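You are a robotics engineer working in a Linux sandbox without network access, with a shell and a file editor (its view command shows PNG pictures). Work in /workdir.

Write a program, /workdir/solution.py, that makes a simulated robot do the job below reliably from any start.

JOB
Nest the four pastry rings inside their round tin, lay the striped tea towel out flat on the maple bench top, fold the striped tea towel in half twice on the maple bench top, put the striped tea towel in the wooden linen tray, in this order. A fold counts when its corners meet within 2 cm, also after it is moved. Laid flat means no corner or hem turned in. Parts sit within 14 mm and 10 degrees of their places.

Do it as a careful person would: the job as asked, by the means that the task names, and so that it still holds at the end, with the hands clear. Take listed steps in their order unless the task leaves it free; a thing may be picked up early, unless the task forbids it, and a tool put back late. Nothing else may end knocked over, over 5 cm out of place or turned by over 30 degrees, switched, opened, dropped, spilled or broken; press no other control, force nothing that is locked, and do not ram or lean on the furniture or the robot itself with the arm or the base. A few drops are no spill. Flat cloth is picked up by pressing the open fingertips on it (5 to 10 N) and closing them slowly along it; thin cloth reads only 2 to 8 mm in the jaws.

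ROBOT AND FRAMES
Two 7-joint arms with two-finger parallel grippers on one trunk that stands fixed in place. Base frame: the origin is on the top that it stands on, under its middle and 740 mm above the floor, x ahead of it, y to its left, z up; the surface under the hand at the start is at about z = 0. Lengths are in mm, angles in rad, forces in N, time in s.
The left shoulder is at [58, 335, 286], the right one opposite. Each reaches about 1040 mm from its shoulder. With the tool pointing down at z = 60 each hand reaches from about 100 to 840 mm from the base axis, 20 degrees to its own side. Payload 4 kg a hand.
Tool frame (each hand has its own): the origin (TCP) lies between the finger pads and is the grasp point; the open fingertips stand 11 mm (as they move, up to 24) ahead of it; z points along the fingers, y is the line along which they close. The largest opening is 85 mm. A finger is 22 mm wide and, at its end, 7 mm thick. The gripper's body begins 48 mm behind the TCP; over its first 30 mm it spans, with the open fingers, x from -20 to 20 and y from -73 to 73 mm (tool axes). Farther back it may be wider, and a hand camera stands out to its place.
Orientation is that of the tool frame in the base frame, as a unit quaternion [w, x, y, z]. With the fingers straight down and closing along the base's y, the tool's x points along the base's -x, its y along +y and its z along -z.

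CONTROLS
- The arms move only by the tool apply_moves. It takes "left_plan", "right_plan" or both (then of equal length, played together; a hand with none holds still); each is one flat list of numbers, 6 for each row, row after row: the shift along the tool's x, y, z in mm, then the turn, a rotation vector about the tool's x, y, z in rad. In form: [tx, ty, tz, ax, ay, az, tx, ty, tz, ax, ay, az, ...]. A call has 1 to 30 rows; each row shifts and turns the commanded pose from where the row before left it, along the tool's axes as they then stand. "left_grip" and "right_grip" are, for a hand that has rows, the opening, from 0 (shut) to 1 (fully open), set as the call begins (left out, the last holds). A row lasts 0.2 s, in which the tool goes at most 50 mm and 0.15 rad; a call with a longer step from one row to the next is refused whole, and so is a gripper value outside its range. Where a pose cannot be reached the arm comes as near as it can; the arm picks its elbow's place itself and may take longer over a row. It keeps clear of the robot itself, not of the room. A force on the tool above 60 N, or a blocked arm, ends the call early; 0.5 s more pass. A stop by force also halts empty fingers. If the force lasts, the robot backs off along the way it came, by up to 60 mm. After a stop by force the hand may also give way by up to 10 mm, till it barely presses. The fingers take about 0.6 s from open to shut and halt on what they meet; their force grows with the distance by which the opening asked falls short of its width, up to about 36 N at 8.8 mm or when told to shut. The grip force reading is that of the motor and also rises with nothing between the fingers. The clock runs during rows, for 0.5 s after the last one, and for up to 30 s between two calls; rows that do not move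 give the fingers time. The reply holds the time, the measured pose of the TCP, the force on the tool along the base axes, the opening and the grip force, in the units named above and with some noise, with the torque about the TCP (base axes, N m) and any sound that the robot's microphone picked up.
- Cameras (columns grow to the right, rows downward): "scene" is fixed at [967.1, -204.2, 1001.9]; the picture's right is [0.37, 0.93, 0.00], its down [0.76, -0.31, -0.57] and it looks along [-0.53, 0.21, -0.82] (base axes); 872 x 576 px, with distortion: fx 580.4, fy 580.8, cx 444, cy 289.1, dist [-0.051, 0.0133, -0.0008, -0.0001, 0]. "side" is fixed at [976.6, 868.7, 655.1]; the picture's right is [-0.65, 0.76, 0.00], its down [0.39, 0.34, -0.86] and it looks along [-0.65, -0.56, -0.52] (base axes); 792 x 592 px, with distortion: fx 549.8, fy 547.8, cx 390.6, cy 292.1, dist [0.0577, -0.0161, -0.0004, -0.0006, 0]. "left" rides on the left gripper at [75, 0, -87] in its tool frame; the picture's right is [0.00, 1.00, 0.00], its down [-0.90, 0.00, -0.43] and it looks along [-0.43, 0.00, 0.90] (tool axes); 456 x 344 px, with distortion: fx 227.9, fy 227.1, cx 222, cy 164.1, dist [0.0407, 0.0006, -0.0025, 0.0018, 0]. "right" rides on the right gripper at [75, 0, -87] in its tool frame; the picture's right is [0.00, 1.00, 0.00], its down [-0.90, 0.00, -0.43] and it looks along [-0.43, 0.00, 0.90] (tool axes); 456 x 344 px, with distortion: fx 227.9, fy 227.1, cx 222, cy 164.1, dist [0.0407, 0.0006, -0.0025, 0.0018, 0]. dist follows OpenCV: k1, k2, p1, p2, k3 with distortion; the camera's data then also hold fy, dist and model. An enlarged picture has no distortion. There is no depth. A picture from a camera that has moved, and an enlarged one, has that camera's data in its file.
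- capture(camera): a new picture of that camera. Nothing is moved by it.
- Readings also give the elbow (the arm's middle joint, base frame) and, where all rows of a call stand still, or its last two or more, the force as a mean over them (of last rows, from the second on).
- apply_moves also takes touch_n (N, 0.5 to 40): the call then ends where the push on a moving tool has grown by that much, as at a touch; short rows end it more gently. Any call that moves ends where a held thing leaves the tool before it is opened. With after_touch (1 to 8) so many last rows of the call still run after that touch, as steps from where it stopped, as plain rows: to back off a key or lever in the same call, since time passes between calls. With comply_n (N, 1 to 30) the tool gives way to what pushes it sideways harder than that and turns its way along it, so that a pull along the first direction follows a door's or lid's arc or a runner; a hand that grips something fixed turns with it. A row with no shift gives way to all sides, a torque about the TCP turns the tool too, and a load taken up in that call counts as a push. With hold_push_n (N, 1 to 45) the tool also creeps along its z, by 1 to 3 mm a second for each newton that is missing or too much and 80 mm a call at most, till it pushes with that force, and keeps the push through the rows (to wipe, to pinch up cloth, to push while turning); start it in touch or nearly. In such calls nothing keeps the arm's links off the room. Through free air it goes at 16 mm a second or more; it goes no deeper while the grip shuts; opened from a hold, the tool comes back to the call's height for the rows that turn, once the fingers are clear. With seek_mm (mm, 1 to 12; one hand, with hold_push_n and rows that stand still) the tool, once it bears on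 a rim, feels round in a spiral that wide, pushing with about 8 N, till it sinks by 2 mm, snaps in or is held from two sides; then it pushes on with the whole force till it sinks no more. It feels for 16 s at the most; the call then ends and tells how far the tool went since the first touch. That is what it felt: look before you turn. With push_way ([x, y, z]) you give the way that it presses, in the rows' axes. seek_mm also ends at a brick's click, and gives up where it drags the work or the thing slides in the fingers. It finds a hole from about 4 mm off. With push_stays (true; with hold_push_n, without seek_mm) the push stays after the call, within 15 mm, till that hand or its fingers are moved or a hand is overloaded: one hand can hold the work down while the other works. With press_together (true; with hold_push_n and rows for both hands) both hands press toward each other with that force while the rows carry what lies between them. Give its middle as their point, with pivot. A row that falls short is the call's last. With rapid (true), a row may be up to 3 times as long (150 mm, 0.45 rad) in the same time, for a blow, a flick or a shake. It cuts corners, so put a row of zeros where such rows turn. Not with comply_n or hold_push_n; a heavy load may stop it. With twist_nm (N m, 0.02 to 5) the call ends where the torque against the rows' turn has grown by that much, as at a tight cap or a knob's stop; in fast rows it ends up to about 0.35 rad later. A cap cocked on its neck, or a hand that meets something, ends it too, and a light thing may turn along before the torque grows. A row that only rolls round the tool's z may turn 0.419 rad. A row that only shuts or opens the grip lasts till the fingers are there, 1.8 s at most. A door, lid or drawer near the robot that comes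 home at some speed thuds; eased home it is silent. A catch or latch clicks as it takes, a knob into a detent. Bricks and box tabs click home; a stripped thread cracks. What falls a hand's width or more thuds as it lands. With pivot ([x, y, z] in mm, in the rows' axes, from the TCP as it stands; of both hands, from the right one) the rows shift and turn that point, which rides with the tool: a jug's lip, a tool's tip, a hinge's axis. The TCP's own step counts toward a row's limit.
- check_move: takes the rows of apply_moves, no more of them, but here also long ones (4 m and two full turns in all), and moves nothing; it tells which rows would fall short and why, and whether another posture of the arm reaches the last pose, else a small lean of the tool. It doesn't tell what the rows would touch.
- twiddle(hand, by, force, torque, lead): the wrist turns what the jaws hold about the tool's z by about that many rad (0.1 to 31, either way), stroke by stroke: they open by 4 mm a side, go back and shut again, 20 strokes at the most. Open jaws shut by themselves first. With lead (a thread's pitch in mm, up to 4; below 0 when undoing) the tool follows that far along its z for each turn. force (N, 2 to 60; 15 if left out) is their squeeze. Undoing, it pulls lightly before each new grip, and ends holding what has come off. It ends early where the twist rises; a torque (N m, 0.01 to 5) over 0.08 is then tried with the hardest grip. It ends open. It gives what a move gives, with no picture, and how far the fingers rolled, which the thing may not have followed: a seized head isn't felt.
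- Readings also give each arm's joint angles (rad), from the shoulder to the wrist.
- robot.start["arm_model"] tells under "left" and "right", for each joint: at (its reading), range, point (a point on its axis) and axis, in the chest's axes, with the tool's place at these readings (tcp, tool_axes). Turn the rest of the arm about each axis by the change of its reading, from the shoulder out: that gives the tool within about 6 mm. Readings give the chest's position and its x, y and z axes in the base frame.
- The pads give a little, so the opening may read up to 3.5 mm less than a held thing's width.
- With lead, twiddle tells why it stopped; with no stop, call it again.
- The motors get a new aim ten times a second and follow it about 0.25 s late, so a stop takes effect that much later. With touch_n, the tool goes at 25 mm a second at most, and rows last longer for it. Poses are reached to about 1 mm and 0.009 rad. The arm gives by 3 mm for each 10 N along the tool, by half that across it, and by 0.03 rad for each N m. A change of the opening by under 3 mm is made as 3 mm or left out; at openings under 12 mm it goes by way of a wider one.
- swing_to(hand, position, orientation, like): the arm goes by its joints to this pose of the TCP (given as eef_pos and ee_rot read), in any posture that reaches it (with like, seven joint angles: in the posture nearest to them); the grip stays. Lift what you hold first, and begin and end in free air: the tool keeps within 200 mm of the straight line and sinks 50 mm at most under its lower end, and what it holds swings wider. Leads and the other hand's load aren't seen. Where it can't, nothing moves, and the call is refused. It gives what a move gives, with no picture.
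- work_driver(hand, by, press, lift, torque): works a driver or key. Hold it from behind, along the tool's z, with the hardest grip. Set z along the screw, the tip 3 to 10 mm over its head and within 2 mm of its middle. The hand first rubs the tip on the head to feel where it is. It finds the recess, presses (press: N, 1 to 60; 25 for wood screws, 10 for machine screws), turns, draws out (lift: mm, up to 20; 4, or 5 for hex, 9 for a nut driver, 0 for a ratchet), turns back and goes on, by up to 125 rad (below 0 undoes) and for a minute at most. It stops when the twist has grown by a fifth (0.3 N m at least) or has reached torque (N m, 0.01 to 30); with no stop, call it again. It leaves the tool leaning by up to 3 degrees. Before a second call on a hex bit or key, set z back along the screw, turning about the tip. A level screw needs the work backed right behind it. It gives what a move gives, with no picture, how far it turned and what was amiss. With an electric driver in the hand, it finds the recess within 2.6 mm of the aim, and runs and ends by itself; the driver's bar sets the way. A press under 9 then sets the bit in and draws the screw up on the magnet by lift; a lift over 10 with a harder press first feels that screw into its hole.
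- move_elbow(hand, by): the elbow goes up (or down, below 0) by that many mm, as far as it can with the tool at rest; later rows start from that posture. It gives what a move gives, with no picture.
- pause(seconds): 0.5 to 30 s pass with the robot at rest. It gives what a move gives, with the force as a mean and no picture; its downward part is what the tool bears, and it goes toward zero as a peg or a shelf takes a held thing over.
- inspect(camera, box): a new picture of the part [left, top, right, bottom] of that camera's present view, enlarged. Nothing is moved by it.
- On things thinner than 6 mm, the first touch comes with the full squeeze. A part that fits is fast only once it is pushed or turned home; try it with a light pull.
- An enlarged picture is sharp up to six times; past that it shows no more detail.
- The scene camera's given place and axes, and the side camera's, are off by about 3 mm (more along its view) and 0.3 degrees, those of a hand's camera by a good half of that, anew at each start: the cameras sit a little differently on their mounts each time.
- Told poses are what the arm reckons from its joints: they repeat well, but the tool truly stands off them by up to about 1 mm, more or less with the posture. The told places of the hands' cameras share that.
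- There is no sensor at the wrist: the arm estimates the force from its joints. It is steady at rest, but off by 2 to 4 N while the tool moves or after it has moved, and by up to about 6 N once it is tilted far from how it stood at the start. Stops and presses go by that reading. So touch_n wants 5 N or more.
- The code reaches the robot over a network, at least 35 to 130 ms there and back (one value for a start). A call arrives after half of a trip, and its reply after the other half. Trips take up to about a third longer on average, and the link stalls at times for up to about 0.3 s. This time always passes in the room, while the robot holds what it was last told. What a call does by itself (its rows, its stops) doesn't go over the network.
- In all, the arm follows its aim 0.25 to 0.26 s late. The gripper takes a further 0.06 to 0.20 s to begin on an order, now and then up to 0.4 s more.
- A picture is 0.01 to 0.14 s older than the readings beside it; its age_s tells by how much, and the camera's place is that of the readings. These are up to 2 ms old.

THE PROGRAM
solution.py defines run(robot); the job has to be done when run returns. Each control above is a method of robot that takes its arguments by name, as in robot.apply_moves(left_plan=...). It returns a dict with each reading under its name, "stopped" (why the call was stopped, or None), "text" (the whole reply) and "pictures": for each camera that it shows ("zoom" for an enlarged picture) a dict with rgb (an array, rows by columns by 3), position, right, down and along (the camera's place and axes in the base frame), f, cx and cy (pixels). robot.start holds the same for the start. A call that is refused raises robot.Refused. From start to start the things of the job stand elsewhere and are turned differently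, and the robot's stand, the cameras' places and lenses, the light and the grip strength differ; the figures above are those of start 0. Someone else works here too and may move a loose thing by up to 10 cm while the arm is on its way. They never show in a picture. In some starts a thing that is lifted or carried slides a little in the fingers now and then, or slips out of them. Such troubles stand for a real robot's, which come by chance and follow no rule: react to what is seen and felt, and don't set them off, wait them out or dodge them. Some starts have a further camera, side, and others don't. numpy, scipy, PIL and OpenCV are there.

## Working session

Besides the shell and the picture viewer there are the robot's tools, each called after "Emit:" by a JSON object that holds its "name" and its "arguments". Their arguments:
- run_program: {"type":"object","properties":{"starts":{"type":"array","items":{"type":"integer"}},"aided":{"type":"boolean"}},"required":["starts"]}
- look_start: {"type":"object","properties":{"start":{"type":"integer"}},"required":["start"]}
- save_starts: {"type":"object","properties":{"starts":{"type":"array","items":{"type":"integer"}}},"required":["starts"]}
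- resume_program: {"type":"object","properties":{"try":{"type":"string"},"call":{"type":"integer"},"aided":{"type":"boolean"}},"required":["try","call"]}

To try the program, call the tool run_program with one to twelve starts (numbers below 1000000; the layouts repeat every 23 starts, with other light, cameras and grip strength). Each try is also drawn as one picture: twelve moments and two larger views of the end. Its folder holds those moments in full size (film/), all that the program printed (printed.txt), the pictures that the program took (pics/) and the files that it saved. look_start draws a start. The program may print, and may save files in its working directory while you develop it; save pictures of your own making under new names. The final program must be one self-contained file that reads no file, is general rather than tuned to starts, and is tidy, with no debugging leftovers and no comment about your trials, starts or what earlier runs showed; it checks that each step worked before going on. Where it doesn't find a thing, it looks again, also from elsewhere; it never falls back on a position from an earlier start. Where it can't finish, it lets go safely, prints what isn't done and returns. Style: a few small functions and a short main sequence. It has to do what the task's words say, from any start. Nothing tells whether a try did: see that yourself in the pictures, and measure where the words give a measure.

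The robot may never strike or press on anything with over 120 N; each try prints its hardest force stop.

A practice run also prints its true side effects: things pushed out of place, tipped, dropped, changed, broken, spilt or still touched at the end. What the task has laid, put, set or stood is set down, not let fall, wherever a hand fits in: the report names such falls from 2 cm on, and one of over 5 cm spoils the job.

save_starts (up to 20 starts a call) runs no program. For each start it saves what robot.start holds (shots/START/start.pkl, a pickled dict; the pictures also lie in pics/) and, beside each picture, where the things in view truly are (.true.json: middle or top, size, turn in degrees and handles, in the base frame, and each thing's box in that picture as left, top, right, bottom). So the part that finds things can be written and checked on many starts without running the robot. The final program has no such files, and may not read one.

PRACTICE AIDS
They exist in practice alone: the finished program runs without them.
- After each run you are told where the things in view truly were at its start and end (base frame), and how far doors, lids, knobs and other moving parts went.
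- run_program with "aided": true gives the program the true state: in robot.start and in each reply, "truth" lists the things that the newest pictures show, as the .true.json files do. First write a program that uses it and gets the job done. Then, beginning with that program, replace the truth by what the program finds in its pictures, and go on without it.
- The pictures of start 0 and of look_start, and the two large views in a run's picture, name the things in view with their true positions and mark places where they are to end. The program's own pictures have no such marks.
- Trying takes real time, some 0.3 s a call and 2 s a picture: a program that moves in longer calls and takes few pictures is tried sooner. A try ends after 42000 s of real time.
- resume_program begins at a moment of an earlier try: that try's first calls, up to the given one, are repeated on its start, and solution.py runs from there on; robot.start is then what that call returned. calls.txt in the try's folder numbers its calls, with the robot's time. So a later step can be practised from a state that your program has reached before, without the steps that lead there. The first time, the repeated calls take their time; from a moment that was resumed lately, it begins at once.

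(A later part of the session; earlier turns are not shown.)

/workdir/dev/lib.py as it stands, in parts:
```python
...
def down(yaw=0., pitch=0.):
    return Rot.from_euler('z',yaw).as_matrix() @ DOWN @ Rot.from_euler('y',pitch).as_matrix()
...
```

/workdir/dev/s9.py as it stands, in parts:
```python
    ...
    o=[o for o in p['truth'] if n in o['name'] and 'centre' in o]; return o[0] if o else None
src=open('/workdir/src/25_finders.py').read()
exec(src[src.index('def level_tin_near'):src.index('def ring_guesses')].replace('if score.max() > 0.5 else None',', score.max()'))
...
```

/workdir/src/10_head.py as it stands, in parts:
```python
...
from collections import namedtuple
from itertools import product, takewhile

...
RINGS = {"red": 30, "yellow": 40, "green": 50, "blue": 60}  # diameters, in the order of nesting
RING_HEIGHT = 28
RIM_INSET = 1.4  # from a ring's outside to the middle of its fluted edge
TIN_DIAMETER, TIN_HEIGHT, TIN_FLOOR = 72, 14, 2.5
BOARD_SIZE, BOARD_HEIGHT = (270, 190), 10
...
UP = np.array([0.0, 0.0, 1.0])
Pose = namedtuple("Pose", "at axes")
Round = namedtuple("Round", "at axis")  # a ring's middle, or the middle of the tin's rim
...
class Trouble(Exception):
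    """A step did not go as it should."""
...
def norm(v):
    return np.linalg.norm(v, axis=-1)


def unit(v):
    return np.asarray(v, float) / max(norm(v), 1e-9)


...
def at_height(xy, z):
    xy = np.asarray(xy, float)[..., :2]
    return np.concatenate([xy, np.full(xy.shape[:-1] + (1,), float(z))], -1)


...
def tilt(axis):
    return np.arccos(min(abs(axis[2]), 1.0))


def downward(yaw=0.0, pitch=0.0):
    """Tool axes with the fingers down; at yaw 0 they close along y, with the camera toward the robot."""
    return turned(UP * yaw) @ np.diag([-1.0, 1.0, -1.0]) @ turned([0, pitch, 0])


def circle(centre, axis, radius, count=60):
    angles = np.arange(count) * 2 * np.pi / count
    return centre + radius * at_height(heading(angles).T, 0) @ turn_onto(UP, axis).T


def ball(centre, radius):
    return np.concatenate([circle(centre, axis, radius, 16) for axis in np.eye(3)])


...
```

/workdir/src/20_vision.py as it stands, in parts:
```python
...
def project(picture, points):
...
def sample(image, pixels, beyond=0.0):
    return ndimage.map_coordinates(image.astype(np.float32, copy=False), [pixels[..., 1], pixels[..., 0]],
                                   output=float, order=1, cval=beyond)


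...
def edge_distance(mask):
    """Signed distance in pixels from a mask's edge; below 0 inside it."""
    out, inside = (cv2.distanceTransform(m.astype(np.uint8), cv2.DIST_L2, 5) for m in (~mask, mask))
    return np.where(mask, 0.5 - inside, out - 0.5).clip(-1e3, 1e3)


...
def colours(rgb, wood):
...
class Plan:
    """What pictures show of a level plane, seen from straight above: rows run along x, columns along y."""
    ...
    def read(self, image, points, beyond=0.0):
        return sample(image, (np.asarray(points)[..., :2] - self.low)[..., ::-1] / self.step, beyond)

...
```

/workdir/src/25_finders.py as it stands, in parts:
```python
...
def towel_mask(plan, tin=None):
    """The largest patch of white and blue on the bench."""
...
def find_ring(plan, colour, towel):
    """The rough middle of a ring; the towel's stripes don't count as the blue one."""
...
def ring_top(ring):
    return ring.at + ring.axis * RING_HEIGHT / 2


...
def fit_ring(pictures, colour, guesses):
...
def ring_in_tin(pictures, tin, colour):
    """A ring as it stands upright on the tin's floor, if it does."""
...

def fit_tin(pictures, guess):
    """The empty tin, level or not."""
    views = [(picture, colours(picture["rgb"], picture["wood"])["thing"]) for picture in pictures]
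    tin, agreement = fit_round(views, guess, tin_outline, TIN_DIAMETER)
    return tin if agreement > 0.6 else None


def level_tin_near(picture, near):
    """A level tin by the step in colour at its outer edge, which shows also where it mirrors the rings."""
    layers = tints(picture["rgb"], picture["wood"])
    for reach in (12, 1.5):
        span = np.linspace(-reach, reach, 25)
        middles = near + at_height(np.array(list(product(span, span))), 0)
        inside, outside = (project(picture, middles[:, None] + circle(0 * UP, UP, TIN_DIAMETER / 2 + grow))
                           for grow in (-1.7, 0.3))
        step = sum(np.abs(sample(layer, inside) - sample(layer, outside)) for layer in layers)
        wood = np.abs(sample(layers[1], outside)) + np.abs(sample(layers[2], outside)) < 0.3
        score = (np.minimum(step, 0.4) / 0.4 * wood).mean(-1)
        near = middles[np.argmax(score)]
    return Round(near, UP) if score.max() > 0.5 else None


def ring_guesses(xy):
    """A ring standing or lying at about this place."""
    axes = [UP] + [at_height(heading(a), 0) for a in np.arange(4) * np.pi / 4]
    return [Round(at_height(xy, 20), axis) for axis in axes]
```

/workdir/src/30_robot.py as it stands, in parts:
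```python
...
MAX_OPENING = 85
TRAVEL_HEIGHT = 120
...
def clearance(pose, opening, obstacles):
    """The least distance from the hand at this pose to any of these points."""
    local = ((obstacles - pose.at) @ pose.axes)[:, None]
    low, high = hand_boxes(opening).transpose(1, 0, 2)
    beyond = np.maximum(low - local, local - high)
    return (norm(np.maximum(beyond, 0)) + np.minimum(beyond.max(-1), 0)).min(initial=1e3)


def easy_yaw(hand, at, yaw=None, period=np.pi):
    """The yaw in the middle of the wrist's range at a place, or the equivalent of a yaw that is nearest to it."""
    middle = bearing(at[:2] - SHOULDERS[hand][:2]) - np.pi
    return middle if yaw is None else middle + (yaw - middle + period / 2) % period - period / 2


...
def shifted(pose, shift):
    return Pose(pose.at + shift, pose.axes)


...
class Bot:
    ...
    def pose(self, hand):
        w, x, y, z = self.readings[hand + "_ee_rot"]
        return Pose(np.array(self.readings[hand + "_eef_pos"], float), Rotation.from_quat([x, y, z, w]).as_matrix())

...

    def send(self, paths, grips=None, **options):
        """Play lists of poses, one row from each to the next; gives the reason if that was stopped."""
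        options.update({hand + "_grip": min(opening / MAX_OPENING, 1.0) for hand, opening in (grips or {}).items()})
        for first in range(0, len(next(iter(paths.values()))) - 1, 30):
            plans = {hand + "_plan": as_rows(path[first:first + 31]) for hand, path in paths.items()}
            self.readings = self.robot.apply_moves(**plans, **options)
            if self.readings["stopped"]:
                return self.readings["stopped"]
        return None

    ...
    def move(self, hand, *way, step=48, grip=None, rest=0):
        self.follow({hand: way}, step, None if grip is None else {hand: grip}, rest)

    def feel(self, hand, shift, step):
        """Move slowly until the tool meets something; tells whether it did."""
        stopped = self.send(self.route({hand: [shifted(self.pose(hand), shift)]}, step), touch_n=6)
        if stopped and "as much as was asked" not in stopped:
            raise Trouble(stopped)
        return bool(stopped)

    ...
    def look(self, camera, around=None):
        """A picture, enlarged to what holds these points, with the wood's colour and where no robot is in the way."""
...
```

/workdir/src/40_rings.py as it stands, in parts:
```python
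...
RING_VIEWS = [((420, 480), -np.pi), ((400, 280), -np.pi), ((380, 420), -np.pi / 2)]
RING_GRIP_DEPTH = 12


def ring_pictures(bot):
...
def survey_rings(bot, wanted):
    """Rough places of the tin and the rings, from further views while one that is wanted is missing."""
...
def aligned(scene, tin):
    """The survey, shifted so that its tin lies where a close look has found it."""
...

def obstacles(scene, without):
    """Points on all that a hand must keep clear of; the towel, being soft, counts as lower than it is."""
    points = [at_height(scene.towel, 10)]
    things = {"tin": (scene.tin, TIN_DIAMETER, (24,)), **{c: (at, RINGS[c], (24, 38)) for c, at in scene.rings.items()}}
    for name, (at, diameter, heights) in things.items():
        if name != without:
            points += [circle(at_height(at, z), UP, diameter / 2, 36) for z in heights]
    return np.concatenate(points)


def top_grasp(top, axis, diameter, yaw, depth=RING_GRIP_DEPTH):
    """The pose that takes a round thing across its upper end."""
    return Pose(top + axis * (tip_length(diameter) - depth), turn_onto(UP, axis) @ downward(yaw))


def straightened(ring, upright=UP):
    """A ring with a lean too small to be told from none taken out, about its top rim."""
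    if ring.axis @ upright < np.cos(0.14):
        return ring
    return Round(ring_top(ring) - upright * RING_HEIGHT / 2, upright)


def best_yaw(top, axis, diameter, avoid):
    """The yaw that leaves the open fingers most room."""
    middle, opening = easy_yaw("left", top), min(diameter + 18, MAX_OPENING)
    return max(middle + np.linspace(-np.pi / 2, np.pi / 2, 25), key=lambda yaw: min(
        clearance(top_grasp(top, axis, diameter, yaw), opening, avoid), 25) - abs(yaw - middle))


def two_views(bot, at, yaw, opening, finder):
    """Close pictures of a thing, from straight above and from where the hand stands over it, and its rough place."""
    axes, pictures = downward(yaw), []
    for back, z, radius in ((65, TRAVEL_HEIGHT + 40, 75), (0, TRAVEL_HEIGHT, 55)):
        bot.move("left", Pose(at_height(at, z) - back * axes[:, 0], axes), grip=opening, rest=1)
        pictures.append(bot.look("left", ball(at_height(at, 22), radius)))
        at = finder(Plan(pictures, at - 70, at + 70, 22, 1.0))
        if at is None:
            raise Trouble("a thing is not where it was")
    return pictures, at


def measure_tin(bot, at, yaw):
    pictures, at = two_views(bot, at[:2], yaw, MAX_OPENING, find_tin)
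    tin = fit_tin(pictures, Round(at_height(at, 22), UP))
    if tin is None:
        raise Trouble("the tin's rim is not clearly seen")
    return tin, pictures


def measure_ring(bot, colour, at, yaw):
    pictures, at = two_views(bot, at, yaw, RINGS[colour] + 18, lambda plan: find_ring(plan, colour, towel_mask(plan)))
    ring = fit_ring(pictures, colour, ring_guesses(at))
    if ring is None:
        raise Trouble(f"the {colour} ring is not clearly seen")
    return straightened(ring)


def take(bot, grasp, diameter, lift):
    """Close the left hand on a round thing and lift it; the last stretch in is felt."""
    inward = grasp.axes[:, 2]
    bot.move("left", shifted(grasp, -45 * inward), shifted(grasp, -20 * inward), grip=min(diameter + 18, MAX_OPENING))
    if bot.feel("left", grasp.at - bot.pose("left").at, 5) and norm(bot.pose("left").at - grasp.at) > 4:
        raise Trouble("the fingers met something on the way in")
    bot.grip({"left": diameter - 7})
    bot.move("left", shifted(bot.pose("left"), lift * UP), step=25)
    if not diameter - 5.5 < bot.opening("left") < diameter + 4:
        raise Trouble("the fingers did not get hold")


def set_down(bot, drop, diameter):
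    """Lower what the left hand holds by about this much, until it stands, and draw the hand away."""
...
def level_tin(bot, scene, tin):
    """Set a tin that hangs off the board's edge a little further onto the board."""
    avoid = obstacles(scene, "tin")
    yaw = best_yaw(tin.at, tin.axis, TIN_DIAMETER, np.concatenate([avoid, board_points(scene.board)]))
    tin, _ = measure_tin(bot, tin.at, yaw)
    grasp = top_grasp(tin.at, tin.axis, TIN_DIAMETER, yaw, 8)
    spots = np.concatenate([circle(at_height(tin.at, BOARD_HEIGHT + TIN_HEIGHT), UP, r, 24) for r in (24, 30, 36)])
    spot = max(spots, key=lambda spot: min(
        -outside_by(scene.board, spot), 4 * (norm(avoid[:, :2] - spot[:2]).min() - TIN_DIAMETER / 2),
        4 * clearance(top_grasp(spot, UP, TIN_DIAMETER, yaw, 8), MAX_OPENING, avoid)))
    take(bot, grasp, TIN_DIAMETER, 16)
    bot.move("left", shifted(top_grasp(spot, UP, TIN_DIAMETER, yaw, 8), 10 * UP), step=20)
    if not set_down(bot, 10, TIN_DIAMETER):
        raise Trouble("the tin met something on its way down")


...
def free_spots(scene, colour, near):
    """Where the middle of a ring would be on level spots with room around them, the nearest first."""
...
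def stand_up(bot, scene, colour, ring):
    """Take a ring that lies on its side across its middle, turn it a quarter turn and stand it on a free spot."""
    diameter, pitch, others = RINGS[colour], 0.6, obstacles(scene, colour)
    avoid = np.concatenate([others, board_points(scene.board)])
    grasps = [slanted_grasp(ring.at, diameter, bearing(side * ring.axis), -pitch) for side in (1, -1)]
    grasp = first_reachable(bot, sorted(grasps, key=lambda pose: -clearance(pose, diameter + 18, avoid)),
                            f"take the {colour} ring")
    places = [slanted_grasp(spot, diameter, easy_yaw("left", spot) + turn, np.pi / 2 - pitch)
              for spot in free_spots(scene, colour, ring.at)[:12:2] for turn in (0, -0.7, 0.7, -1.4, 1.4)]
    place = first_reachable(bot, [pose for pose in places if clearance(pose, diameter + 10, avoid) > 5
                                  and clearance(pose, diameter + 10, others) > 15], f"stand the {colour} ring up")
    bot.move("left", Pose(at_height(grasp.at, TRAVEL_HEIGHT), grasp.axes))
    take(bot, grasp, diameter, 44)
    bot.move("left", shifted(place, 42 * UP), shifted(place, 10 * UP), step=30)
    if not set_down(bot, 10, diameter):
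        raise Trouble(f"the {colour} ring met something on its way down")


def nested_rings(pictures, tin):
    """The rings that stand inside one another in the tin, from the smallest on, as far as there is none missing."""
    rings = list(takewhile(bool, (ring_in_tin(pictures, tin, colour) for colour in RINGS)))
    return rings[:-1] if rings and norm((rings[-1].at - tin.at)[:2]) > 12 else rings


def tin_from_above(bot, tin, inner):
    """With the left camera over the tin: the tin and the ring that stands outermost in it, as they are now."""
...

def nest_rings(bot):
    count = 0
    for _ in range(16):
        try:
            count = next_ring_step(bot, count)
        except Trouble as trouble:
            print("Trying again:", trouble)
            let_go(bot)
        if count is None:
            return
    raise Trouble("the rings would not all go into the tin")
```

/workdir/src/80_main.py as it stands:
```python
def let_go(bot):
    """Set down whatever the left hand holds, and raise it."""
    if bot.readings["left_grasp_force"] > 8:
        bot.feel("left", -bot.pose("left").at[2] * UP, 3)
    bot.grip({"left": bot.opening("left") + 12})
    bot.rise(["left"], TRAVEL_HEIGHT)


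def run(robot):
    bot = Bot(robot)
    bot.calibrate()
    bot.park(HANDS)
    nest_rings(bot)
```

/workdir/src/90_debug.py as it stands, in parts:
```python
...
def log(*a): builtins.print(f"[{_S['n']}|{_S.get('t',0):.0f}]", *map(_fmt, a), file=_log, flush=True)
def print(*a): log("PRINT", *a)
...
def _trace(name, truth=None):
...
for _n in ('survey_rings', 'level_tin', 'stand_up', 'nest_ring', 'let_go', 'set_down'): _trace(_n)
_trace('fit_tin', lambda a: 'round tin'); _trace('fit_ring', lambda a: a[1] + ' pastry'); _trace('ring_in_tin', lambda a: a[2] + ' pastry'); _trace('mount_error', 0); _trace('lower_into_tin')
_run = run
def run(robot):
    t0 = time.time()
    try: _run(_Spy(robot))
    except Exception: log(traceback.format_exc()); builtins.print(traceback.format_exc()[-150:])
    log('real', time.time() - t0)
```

View /workdir/v/a.png

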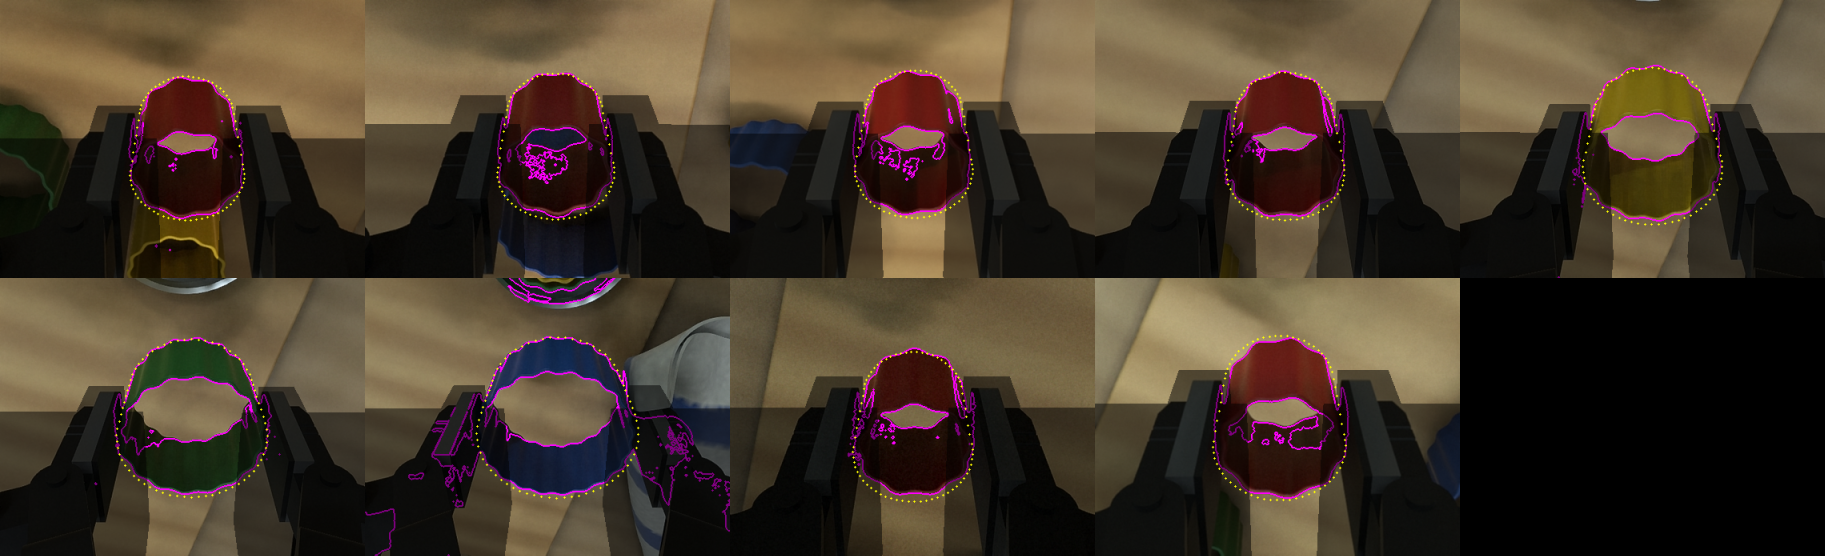

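```bash
cd /workdir; python3 - <<'E'
s=open('src/25_finders.py').read()
s=s.replace('def fit_tin(','''def slid_down(picture, colour, ring):
    """How far a held ring hangs below where it should be, by the near edge of its lower end."""
    foot, radius = ring.at - ring.axis * RING_HEIGHT / 2, RINGS[colour] / 2 - 0.9
    edge = circle(foot, ring.axis, radius)
    edge = edge[(edge - foot) @ unit(at_height(picture["position"] - foot, 0)) > 0.7 * radius]
    field, drops = edge_distance(colours(picture["rgb"], picture["wood"])[colour]), np.arange(-3, 14, 0.5)
    misses = np.abs(np.median(sample(field, project(picture, edge - drops[:, None, None] * UP), 99), -1))
    return drops[np.argmin(misses)] if misses.min() < 2 else 0.0


def fit_tin(''')
s=s.replace("level_tin_near","fit_level_tin")
open('src/25_finders.py','w').write(s)
s=open('src/10_head.py').read().replace("RIM_INSET = 1.4","RIM_INSET = 1.6")
open('src/10_head.py','w').write(s)
s=open('src/40_rings.py').read()
a=s.index('def obstacles'); b=s.index('def top_grasp')
s=s[:a]+'''def obstacles(scene, without):
    """Points on all that a hand must keep clear of."""
    points = [at_height(scene.towel, z) for z in (5, 20)]
    things = {"tin": (scene.tin, TIN_DIAMETER, (24,)), **{c: (at, RINGS[c], (24, 38)) for c, at in scene.rings.items()}}
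    for name, (at, diameter, heights) in things.items():
        if name != without:
            points += [circle(at_height(at, z), UP, diameter / 2, 36) for z in heights]
    return np.concatenate(points)


'''+s[b:]
a=s.index('def straightened'); b=s.index('def take(')
s=s[:a]+'''def best_yaw(top, axis, diameter, avoid):
    """The yaw that leaves the open fingers most room."""
    middle, opening = easy_yaw("left", top), min(diameter + 18, MAX_OPENING)
    return max(middle + np.linspace(-np.pi / 2, np.pi / 2, 25), key=lambda yaw: min(
        clearance(top_grasp(top, axis, diameter, yaw), opening, avoid), 25) - abs(yaw - middle))


def two_views(bot, at, yaw, opening, finder):
    """Close pictures of a thing, from straight above and from where the hand stands over it, and its rough place."""
    axes, pictures = downward(yaw), []
    for back, z, radius in ((55, TRAVEL_HEIGHT + 40, 75), (0, TRAVEL_HEIGHT, 55)):
        bot.move("left", Pose(at_height(at, z) - back * axes[:, 0], axes), grip=opening, rest=1)
        pictures.append(bot.look("left", ball(at_height(at, 22), radius)))
        at = finder(Plan(pictures, at - 70, at + 70, 22, 1.0))
        if at is None:
            raise Trouble("a thing is not where it was")
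    return pictures, at


def measure_tin(bot, at):
    """The tin, and how many rings, from the smallest on, stand in it."""
    pictures, at = two_views(bot, at, easy_yaw("left", at), MAX_OPENING, find_tin)
    heights = (BOARD_HEIGHT + TIN_HEIGHT, TIN_HEIGHT)
    for tin in filter(None, (fit_level_tin(pictures[0], at_height(at, z)) for z in heights)):
        nested = len(list(takewhile(lambda colour: ring_in_tin(pictures, tin, colour), RINGS)))
        if nested:
            return tin, nested
    tin = fit_tin(pictures, Round(at_height(at, 22), UP))
    if tin is None:
        raise Trouble("the tin's rim is not clearly seen")
    if tilt(tin.axis) < LEVEL:
        tin = Round(at_height(tin.at, min(heights, key=lambda z: abs(z - tin.at[2]))), UP)
    return tin, 0


def measure_ring(bot, scene, colour):
    """A ring, and the scene with the towel as it is seen from straight above that ring."""
    at = scene.rings[colour]
    yaw = best_yaw(at_height(at, 34), UP, RINGS[colour], obstacles(scene, colour))
    pictures, at = two_views(bot, at, yaw, RINGS[colour] + 18, lambda plan: find_ring(plan, colour, towel_mask(plan)))
    ring = fit_ring(pictures, colour, ring_guesses(at))
    if ring is None:
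        raise Trouble(f"the {colour} ring is not clearly seen")
    if tilt(ring.axis) < LEVEL:
        ring = Round(ring_top(ring) - UP * RING_HEIGHT / 2, UP)
    plan = Plan(pictures[:1], at - 80, at + 80, 22, 3.0)
    cloth = towel_mask(plan, scene.tin) & (norm(plan.points - ring.at[:2]) > RINGS[colour] / 2 + 2)
    return ring, scene._replace(towel=plan.points[cloth])


'''+s[b:]
s=s.replace("RING_GRIP_DEPTH = 12\n","RING_GRIP_DEPTH = 12\nLEVEL = 0.14  # a round thing that seems to lean less than this stands level\n")
s=s.replace("bot.opening(\"left\") < diameter + 4","bot.opening(\"left\") < diameter + 1.5")
s=s.replace("    tin, _ = measure_tin(bot, tin.at, yaw)\n","")
a=s.index('def nested_rings'); b=s.index('def nest_rings')
s=s[:a]+'''def tin_from_above(bot, tin, colour):
    """With the left camera over the tin: the tin, and what this ring has to go around, as they are now."""
    picture, place = bot.look("left", ball(tin.at, 50)), list(RINGS).index(colour)
    tin = fit_level_tin(picture, tin.at)
    inner = ring_in_tin([picture], tin, list(RINGS)[place - 1]) if tin and place else tin
    if inner is None:
        raise Trouble("the tin is not where it was")
    return tin, inner


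def lower_into_tin(bot, colour, in_hand, tin):
    """Lower the held ring around the smaller ones, draw them with it to the tin's middle and set it down."""
    axes, gap, overlap = downward(easy_yaw("left", tin.at)), 8, 10
    hover = tin.at + (TIN_FLOOR - TIN_HEIGHT + 1.5 * RING_HEIGHT + gap) * UP
    beside = hover - 66 * axes[:, 0]
    bot.move("left", Pose(beside - axes @ in_hand, axes), rest=1)
    tin, inner = tin_from_above(bot, tin, colour)
    held = Round(bot.pose("left").at + axes @ in_hand, UP)
    slid = slid_down(bot.look("left", ball(held.at, RINGS[colour] / 2 + 22)), colour, held)
    above = Pose(at_height(inner.at, hover[2] + slid) - axes @ in_hand, axes)
    bot.move("left", Pose(beside + slid * UP - axes @ in_hand, axes), above, step=30, rest=1)
    bot.move("left", above)
    if not bot.feel("left", -(gap + overlap) * UP, 3):
        bot.move("left", shifted(above, at_height(tin.at - inner.at, -gap - overlap)), step=3)
        if set_down(bot, RING_HEIGHT - overlap, RINGS[colour]):
            return True
    bot.move("left", Pose(at_height(bot.pose("left").at, above.at[2]), axes), step=15)
    return False


def nest_ring(bot, scene, colour, ring, tin):
    """Carry a standing ring to the tin, low, and put it in; if it does not go in, take it to a free spot."""
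    yaw = best_yaw(ring_top(ring), ring.axis, RINGS[colour], obstacles(scene, colour))
    grasp = top_grasp(ring_top(ring), ring.axis, RINGS[colour], yaw)
    in_hand, carry = (ring.at - grasp.at) @ grasp.axes, BOARD_HEIGHT + 1.5 * RING_HEIGHT + 10
    bot.move("left", Pose(at_height(grasp.at, TRAVEL_HEIGHT), grasp.axes))
    take(bot, grasp, RINGS[colour], carry - ring.at[2])
    try:
        if not any(lower_into_tin(bot, colour, in_hand, tin) for _ in range(2)):
            raise Trouble(f"the {colour} ring does not go down into the tin")
    except Trouble:
        for spot in free_spots(scene, colour, ring.at)[:bot.holds("left")]:
            bot.move("left", Pose(at_height(spot, carry + in_hand[2]), downward(easy_yaw("left", spot))))
        raise


def next_ring_step(bot, count):
    """Level the tin, stand the next ring up or nest it, whichever is due; gives how many rings should be nested."""
    colour = list(RINGS)[min(count, len(RINGS) - 1)]
    scene = survey_rings(bot, colour)
    tin, nested = measure_tin(bot, scene.tin)
    if nested == len(RINGS):
        return None
    if nested != count:
        return nested
    scene = aligned(scene, tin)
    if tilt(tin.axis) > LEVEL:
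        level_tin(bot, scene, tin)
        return count
    ring, scene = measure_ring(bot, scene, colour)
    if tilt(ring.axis) > 0.8:
        stand_up(bot, scene, colour, ring)
        return count
    nest_ring(bot, scene, colour, ring, tin)
    return count + 1


'''+s[b:]
s=s.replace("    bot.move(\"left\", shifted(grasp, -45 * inward), shifted(grasp, -20 * inward), grip=min(diameter + 18, MAX_OPENING))\n","    bot.move(\"left\", Pose(at_height(grasp.at - 45 * inward, TRAVEL_HEIGHT), grasp.axes), shifted(grasp, -45 * inward),\n             shifted(grasp, -20 * inward), grip=min(diameter + 18, MAX_OPENING))\n")
s=s.replace("    bot.move(\"left\", Pose(at_height(grasp.at, TRAVEL_HEIGHT), grasp.axes))\n","")
open('src/40_rings.py','w').write(s)
s=open('src/30_robot.py').read()
s=s.replace('''    def send(self''','''    def holds(self, hand):
        return self.readings[hand + "_grasp_force"] > 8 and self.opening(hand) > 0.8

    def send(self''')
open('src/30_robot.py','w').write(s)
s=open('src/80_main.py').read()
s=s.replace('''    if bot.readings["left_grasp_force"] > 8:
        bot.feel("left", -bot.pose("left").at[2] * UP, 3)
''','''    if bot.holds("left"):
        with suppress(Trouble):
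            bot.feel("left", -bot.pose("left").at[2] * UP, 3)
''')
open('src/80_main.py','w').write(s)
s=open('src/10_head.py').read().replace("from itertools","from contextlib import suppress\nfrom itertools")
open('src/10_head.py','w').write(s)
s=open('src/90_debug.py').read().replace("_trace('mount_error', 0);","_trace('mount_error', 0); _trace('slid_down', 0); _trace('fit_level_tin', lambda a: 'round tin');")
s=s.replace("log(traceback.format_exc()); builtins.print(traceback.format_exc()[-150:])","log(traceback.format_exc()); builtins.print(traceback.format_exc().strip().split('\\n')[-1][:120])")
open('src/90_debug.py','w').write(s)
E
./mk.sh
```

```text
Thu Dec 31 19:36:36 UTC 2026
```

Emit:
{"name": "run_program", "arguments": {"starts": [2,5,6,7,14,15], "aided": true}}

```text
start 2: the program ran to its end; ended at 154 s after 133 calls; force stops 0; side effects: none; picture: runs/012_start2/film.png
truly, at the start (base frame, mm): shallow round tin middle [544.0, 508.0, 16.0], turned -163.0 degrees; red pastry ring middle [349.0, 565.0, 24.0], turned 66.0 degrees; yellow pastry ring middle [352.0, 317.0, 14.0], turned 0.0 degrees; green pastry ring middle [455.0, 568.0, 24.0], turned 174.0 degrees; blue pastry ring middle [302.0, 387.0, 20.0], turned 4.0 degrees; striped tea towel middle [325.0, 169.0, 21.0], its own corners [[327.0, 208.0, 1.0], [250.0, 66.0, 1.0], [356.0, 114.0, 28.0], [439.0, 319.0, 2.0]], 21% lying open; maple bench top top [182.0, 130.0, 0.0], turned 90.0 degrees; wooden linen tray top [372.0, -275.0, 6.0], turned 107.0 degrees; long drying board middle [402.0, 500.0, 5.0], turned 90.0 degrees; wooden linen tray middle [372.0, -275.0, 15.0], turned 107.0 degrees
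truly, at the end (base frame, mm): shallow round tin middle [511.0, 508.0, 17.0], turned -164.0 degrees; red pastry ring middle [510.0, 508.0, 27.0], turned 48.0 degrees; yellow pastry ring middle [510.0, 508.0, 27.0], turned 69.0 degrees; green pastry ring middle [511.0, 508.0, 27.0], turned -143.0 degrees; blue pastry ring middle [511.0, 508.0, 27.0], turned -55.0 degrees; striped tea towel middle [325.0, 169.0, 21.0], its own corners [[327.0, 208.0, 1.0], [250.0, 66.0, 1.0], [356.0, 114.0, 28.0], [439.0, 319.0, 2.0]], 21% lying open; maple bench top top [182.0, 130.0, 0.0], turned 90.0 degrees; wooden linen tray top [372.0, -275.0, 6.0], turned 107.0 degrees; long drying board middle [402.0, 500.0, 5.0], turned 90.0 degrees; wooden linen tray middle [372.0, -275.0, 15.0], turned 107.0 degrees
truly, parts that move: cream bakery box right lid wing turns from 90 (shut) to 0 (open) degrees: 0 at the start, 0 to 0 on the way, 0 at the end; cream bakery box right back ear turns from 90 (shut) to 0 (open) degrees: 0 at the start, 0 to 0 on the way, 0 at the end; cream bakery box right side turns from 90 (shut) to 0 (open) degrees: 0 at the start, 0 to 0 on the way, 0 at the end

start 5: the program ran to its end; ended at 143 s after 117 calls; force stops 0; side effects: none; picture: runs/012_start5/film.png
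truly, at the start (base frame, mm): shallow round tin middle [483.0, 432.0, 17.0], turned -108.0 degrees; red pastry ring middle [486.0, 353.0, 24.0], turned 164.0 degrees; yellow pastry ring middle [341.0, 401.0, 24.0], turned 30.0 degrees; green pastry ring middle [360.0, 476.0, 24.0], turned 65.0 degrees; blue pastry ring middle [407.0, 302.0, 20.0], turned 65.0 degrees; striped tea towel middle [395.0, 109.0, 22.0], its own corners [[381.0, 131.0, 1.0], [287.0, 35.0, 1.0], [411.0, 46.0, 33.0], [539.0, 222.0, 2.0]], 22% lying open; maple bench top top [182.0, 80.0, 0.0], turned 90.0 degrees; wooden linen tray top [371.0, -344.0, 6.0], turned 90.0 degrees; long drying board middle [418.0, 418.0, 5.0], turned 91.0 degrees; wooden linen tray middle [371.0, -344.0, 15.0], turned 90.0 degrees
truly, at the end (base frame, mm): shallow round tin middle [483.0, 433.0, 17.0], turned -108.0 degrees; red pastry ring middle [483.0, 432.0, 27.0], turned 107.0 degrees; yellow pastry ring middle [483.0, 432.0, 27.0], turned -8.0 degrees; green pastry ring middle [483.0, 432.0, 27.0], turned 53.0 degrees; blue pastry ring middle [484.0, 433.0, 27.0], turned 2.0 degrees; striped tea towel middle [395.0, 109.0, 22.0], its own corners [[381.0, 131.0, 1.0], [287.0, 35.0, 1.0], [411.0, 46.0, 33.0], [539.0, 222.0, 2.0]], 22% lying open; maple bench top top [182.0, 80.0, 0.0], turned 90.0 degrees; wooden linen tray top [371.0, -344.0, 6.0], turned 90.0 degrees; long drying board middle [418.0, 418.0, 5.0], turned 91.0 degrees; wooden linen tray middle [371.0, -344.0, 15.0], turned 90.0 degrees

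start 6: the program ran to its end; ended at 138 s after 117 calls; force stops 0; side effects: none; picture: runs/012_start6/film.png
truly, at the start (base frame, mm): shallow round tin middle [525.0, 359.0, 17.0], turned 51.0 degrees; red pastry ring middle [503.0, 475.0, 24.0], turned 75.0 degrees; yellow pastry ring middle [424.0, 257.0, 14.0], turned 148.0 degrees; green pastry ring middle [291.0, 371.0, 24.0], turned 67.0 degrees; blue pastry ring middle [403.0, 344.0, 24.0], turned -90.0 degrees; striped tea towel middle [392.0, 94.0, 22.0], its own corners [[398.0, 135.0, 1.0], [319.0, -7.0, 1.0], [425.0, 41.0, 26.0], [500.0, 243.0, 2.0]], 21% lying open; maple bench top top [182.0, 30.0, 0.0], turned 90.0 degrees; wooden linen tray top [346.0, -391.0, 6.0], turned 93.0 degrees; long drying board middle [408.0, 392.0, 5.0], turned 90.0 degrees
truly, at the end (base frame, mm): shallow round tin middle [525.0, 359.0, 17.0], turned 51.0 degrees; red pastry ring middle [526.0, 359.0, 27.0], turned 61.0 degrees; yellow pastry ring middle [526.0, 359.0, 27.0], turned -144.0 degrees; green pastry ring middle [525.0, 360.0, 27.0], turned 61.0 degrees; blue pastry ring middle [525.0, 360.0, 27.0], turned -88.0 degrees; striped tea towel middle [392.0, 94.0, 22.0], its own corners [[398.0, 135.0, 1.0], [319.0, -7.0, 1.0], [425.0, 41.0, 26.0], [500.0, 243.0, 2.0]], 21% lying open; maple bench top top [182.0, 30.0, 0.0], turned 90.0 degrees; wooden linen tray top [346.0, -391.0, 6.0], turned 93.0 degrees; long drying board middle [408.0, 392.0, 5.0], turned 90.0 degrees; wooden linen tray middle [346.0, -391.0, 15.0], turned 93.0 degrees

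start 7: the program ran to its end; ended at 169 s after 139 calls; force stops 0; side effects: none; picture: runs/012_start7/film.png
truly, at the start (base frame, mm): shallow round tin middle [503.0, 343.0, 17.0], turned 96.0 degrees; red pastry ring middle [461.0, 523.0, 15.0], turned -1.0 degrees; yellow pastry ring middle [435.0, 196.0, 14.0], turned -126.0 degrees; green pastry ring middle [376.0, 483.0, 24.0], turned -85.0 degrees; blue pastry ring middle [379.0, 396.0, 24.0], turned -111.0 degrees; striped tea towel middle [338.0, -10.0, 24.0], its own corners [[323.0, 20.0, 1.0], [244.0, -87.0, 1.0], [351.0, -76.0, 23.0], [467.0, 91.0, 1.0]], 19% lying open; maple bench top top [182.0, 30.0, 0.0], turned 90.0 degrees; wooden linen tray top [329.0, -374.0, 6.0], turned 71.0 degrees; long drying board middle [402.0, 400.0, 5.0], turned 90.0 degrees
truly, at the end (base frame, mm): shallow round tin middle [503.0, 343.0, 17.0], turned 96.0 degrees; red pastry ring middle [503.0, 343.0, 27.0], turned 180.0 degrees; yellow pastry ring middle [503.0, 343.0, 27.0], turned -105.0 degrees; green pastry ring middle [504.0, 343.0, 27.0], turned -139.0 degrees; blue pastry ring middle [503.0, 343.0, 27.0], turned -122.0 degrees; striped tea towel middle [338.0, -10.0, 24.0], its own corners [[323.0, 20.0, 1.0], [244.0, -87.0, 1.0], [351.0, -76.0, 23.0], [467.0, 91.0, 1.0]], 19% lying open; maple bench top top [182.0, 30.0, 0.0], turned 90.0 degrees; wooden linen tray top [329.0, -374.0, 6.0], turned 71.0 degrees; long drying board middle [402.0, 400.0, 5.0], turned 90.0 degrees; wooden linen tray middle [329.0, -374.0, 15.0], turned 71.0 degrees

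start 14: the program ran to its end; ended at 149 s after 133 calls; force stops 0; side effects: none; picture: runs/012_start14/film.png
truly, at the start (base frame, mm): shallow round tin middle [504.0, 477.0, 17.0], turned 77.0 degrees; red pastry ring middle [288.0, 527.0, 24.0], turned -24.0 degrees; yellow pastry ring middle [332.0, 460.0, 24.0], turned 54.0 degrees; green pastry ring middle [318.0, 597.0, 24.0], turned -27.0 degrees; blue pastry ring middle [343.0, 296.0, 14.0], turned -105.0 degrees; striped tea towel middle [347.0, 204.0, 21.0], its own corners [[351.0, 244.0, 1.0], [239.0, 131.0, 1.0], [353.0, 134.0, 20.0], [507.0, 300.0, 2.0]], 21% lying open; maple bench top top [182.0, 130.0, 0.0], turned 90.0 degrees; wooden linen tray top [381.0, -271.0, 6.0], turned 91.0 degrees; long drying board middle [388.0, 507.0, 5.0], turned 91.0 degrees; wooden linen tray middle [381.0, -271.0, 15.0], turned 91.0 degrees
truly, at the end (base frame, mm): shallow round tin middle [504.0, 477.0, 17.0], turned 77.0 degrees; red pastry ring middle [504.0, 477.0, 27.0], turned 1.0 degrees; yellow pastry ring middle [503.0, 477.0, 27.0], turned 46.0 degrees; green pastry ring middle [504.0, 478.0, 27.0], turned -55.0 degrees; blue pastry ring middle [504.0, 477.0, 27.0], turned -35.0 degrees; striped tea towel middle [347.0, 204.0, 20.0], its own corners [[351.0, 244.0, 1.0], [239.0, 131.0, 1.0], [352.0, 133.0, 20.0], [507.0, 300.0, 2.0]], 21% lying open; maple bench top top [182.0, 130.0, 0.0], turned 90.0 degrees; wooden linen tray top [381.0, -271.0, 6.0], turned 91.0 degrees; long drying board middle [388.0, 507.0, 5.0], turned 91.0 degrees; wooden linen tray middle [381.0, -271.0, 15.0], turned 91.0 degrees
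truly, parts that move: small pan clasp turns from 0 (shut) to 90 (open) degrees: 90 at the start, 90 to 90 on the way, 90 at the end; cream bakery box lid flap turns from 90 (shut) to 0 (open) degrees: 0 at the start, 0 to 0 on the way, 0 at the end; cream bakery box right lid wing turns from 90 (shut) to 0 (open) degrees: 0 at the start, 0 to 0 on the way, 0 at the end; cream bakery box lid turns from 90 (shut) to 0 (open) degrees: 0 at the start, 0 to 0 on the way, 0 at the end; cream bakery box left lid wing turns from 90 (shut) to 0 (open) degrees: 0 at the start, 0 to 0 on the way, 0 at the end; cream bakery box right back ear turns from 90 (shut) to 0 (open) degrees: 0 at the start, 0 to 0 on the way, 0 at the end; cream bakery box back wall turns from 90 (shut) to 0 (open) degrees: -0 at the start, -0 to -0 on the way, -0 at the end; cream bakery box right side turns from 90 (shut) to 0 (open) degrees: 0 at the start, 0 to 0 on the way, 0 at the end

start 15: the program ran to its end; ended at 162 s after 133 calls; force stops 0; side effects: none; picture: runs/012_start15/film.png
truly, at the start (base frame, mm): shallow round tin middle [525.0, 498.0, 16.0], turned 116.0 degrees; red pastry ring middle [397.0, 450.0, 24.0], turned -90.0 degrees; yellow pastry ring middle [332.0, 372.0, 24.0], turned 5.0 degrees; green pastry ring middle [312.0, 448.0, 24.0], turned -90.0 degrees; blue pastry ring middle [338.0, 232.0, 14.0], turned 8.0 degrees; striped tea towel middle [360.0, 0.0, 21.0], its own corners [[359.0, 38.0, 1.0], [265.0, -87.0, 1.0], [388.0, -59.0, 20.0], [489.0, 133.0, 2.0]], 21% lying open; maple bench top top [182.0, 30.0, 0.0], turned 90.0 degrees; wooden linen tray top [348.0, -394.0, 6.0], turned 86.0 degrees; long drying board middle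 [402.0, 400.0, 5.0], turned 90.0 degrees
truly, at the end (base frame, mm): shallow round tin middle [517.0, 463.0, 17.0], turned 114.0 degrees; red pastry ring middle [517.0, 462.0, 27.0], turned -93.0 degrees; yellow pastry ring middle [517.0, 463.0, 27.0], turned 65.0 degrees; green pastry ring middle [516.0, 463.0, 27.0], turned -99.0 degrees; blue pastry ring middle [516.0, 463.0, 27.0], turned 88.0 degrees; striped tea towel middle [360.0, 0.0, 21.0], its own corners [[359.0, 38.0, 1.0], [265.0, -87.0, 1.0], [388.0, -59.0, 20.0], [489.0, 133.0, 2.0]], 21% lying open; maple bench top top [182.0, 30.0, 0.0], turned 90.0 degrees; wooden linen tray top [348.0, -394.0, 6.0], turned 86.0 degrees; long drying board middle [402.0, 400.0, 5.0], turned 90.0 degrees; wooden linen tray middle [348.0, -394.0, 15.0], turned 86.0 degrees
```

```bash
cd /workdir; cp solution.py v/rings_ok.py; for i in 2 5 6 7 14 15; do echo == $i $(grep -h 'slid_down' runs/012_start$i/log.txt | awk '{print $4}') $(grep -h mount_e runs/012_start$i/log.txt | cut -d' ' -f4-) $(grep real runs/012_start$i/log.txt); grep -h 'PRINT\|False\|reach,\|! ' runs/012_start$i/log.txt | cut -c1-200; done; grep -A26 'lower_into_tin  blue' runs/012_start14/log.txt | cut -c1-150 | head -24
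```

```text
== 2 0.00 -3.00 -1.50 -3.00 [-1.6, 0.5, -0.3] [1.5, 1.5, -0.8] [133|154] real 645.76
== 5 -1.00 -1.50 -3.00 2.00 [4.9, -0.9, -3.1] [1.7, -0.6, 0.2] [117|143] real 567.22
== 6 -1.00 0.00 -3.00 -3.00 [3.1, -0.5, -3.2] [1.5, 0.6, 2.2] [117|138] real 561.06
== 7 0.00 -2.50 -1.00 0.00 [0.6, 0.1, 0.7] [-1.5, -0.7, -0.0] [139|169] real 711.59
== 14 -1.50 -0.50 -1.50 -0.50 [1.2, -1.1, -2.4] [0.5, 1.7, -1.9] [133|149] real 626.89
[21|23] !  nest_ring the fingers did not get hold
[21|23] PRINT Trying again: the fingers did not get hold
== 15 0.50 0.00 -2.00 -2.00 [-1.7, -0.2, 1.4] [-2.1, -0.6, 0.7] [133|162] real 653.84
[115|128] > lower_into_tin  blue [0.0, 0.0, 20.8] R([504.1, 477.5, 24.0] t0)
[116|130]    mv l[442, 457, 83] F[-2, 0, 0] w59.2/20.4 10
[117|130] < fit_level_tin R([504.1, 477.5, 24.0] t0) TRUE [[504.00,477.00,17.00],0]
[117|130] < ring_in_tin R([504.1, 478.0, 26.5] t0) TRUE [[504.00,478.00,27.00],0]
[118|130] < slid_down -0.50
[119|132]    mv l[504, 478, 83] F[-2, -2, 0] w59.2/20.6 5
[120|133]    mv l[504, 478, 83] F[-2, -2, 0] w59.2/20.3 1
[121|135]    mv l[504, 478, 65] F[-1, 0, 1] w59.2/19.9 6
[122|136]    mv l[503, 477, 64] F[-1, -2, 0] w59.2/20.4 1
[122|136] > set_down  18 60
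[123|137]    mv l[504, 477, 50] F[-1, 0, 1] w59.2/20.2 4
[124|139]    mv l[504, 477, 47] F[-1, -2, 1] w59.2/20.2 7 stopped in row 7 (left hand): the force on the tool changed by as much as was asked; the com
[125|140]    mv l[504, 477, 47] F[-1, -2, 1] w70.4/0.1 1
[126|141]    mv l[504, 477, 112] F[-2, 0, -2] w70.4/0.0 3
[126|141] < set_down True
[126|141] < lower_into_tin True
[126|141] > survey_rings  blue
[127|142]    mv l[504, 477, 120] F[-2, 1, -1] w70.4/0.1 1
[128|145]    mv l[301, 642, 329] F[-1, -2, -2] w85.2/0.0 7
[129|145] < survey_rings [[492.5, 483.5],{red:[485.6, 489.9],yellow:[485.9, 490.4],green:[486.2, 490.5],blue:[493.2, 482.4]},arr(1805, 2),Rect([386.0,
[130|148]    mv l[439, 465, 161] F[0, -2, 0] w85.2/0.0 7
[132|149]    mv l[504, 477, 120] F[-1, -1, 0] w85.2/0.2 3
[133|149] < fit_level_tin R([503.9, 477.6, 24.0] t0) TRUE [[504.00,477.00,17.00],0]
[133|149] < ring_in_tin R([504.4, 477.6, 26.5] t0) TRUE [[504.00,477.00,27.00],0]
```

```bash
cd /workdir; sed -n 14,24p runs/012_start14/log.txt | cut -c1-170; cat dev/e4.py; ls runs/006_start3 runs/006_start3/film; cut -c1-220 runs/006_start3/log.txt | tail -30
```

```text
[13|13] < fit_tin R([504.4, 477.2, 24.1] t1) TRUE [[504.00,477.00,17.00],0]
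[14|16]    mv l[281, 471, 160] F[0, 0, -1] w48.4/0.0 10
[16|17]    mv l[288, 526, 120] F[-1, 0, 0] w48.4/0.2 3
[17|17] < fit_ring R([288.3, 527.2, 24.0] t2) TRUE [[288.00,527.00,24.00],0]
[17|17] > nest_ring  [[504.4, 477.2],{red:[285.0, 525.6],yellow:[330.3, 459.7],green:[314.1, 597.9],blue:[344.3, 297.2]},[],Rect([393.0, 498.0] 2.0 [270, 190])] red R([28
[18|19]    mv l[288, 527, 70] F[0, 0, 0] w48.4/0.1 3
[19|21]    mv l[288, 527, 50] F[0, -1, 0] w48.4/0.1 5
[20|22]    mv l[288, 528, 50] F[0, -2, 0] w23.2/0.0 1
[21|23]    mv l[288, 527, 88] F[-1, -1, -2] w23.2/0.0 2
[21|23] !  nest_ring the fingers did not get hold
[21|23] PRINT Trying again: the fingers did not get hold
import pickle
def box_around(robot_pic,X,half):
    p=robot_pic; X=np.array(X,float)-p['position']; z=X@p['along']
    u,v=p['cx']+p['f']*(X@p['right'])/z,p['cy']+p['f']*(X@p['down'])/z; h=half*p['f']/z
    return [u-h*1.325,v-h,u+h*1.325,v+h]
def run(robot):
    b=Bot(robot); D={}
    T={o['name']:o for o in robot.start['truth'] if 'centre' in o}
    b.move(left=([400,440,380],down()),right=([330,-220,480],down()))
    for c in('left','right','scene'):
        r=robot.capture(camera=c); D['survey_'+c]=r['pictures'][c]
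        for o in r['truth']:
            if 'centre' in o: T[o['name']]=o
    D['zoom_left']=robot.inspect(camera='left',box=[70,0,374,200])['pictures']['zoom']
    for n in('tin','red','yellow','green','blue'):
        o=[o for k,o in T.items() if k.startswith(n) and 'ring' in k or n=='tin' and 'round tin' in k][0]
        c=o['centre']
        b.move(left=([c[0],c[1],115],down(-0.6)))
        D[n]=robot.inspect(camera='left',box=[222-80,164-64,222+80,164+57])['pictures']['zoom']
    D['truth']=T
    pickle.dump(D,open('data.pkl','wb'))
runs/006_start3:
calls.txt
film
film.png
pics
printed.txt
solution.py

runs/006_start3/film:
00_0s.png
01_6s.png
02_6s.png
03_16s.png
04_16s.png
05_23s.png
06_23s.png
07_23s.png
08_23s.png
09_24s.png
10_24s.png
11_24s.pngcut: runs/006_start3/log.txt: No such file or directory
```

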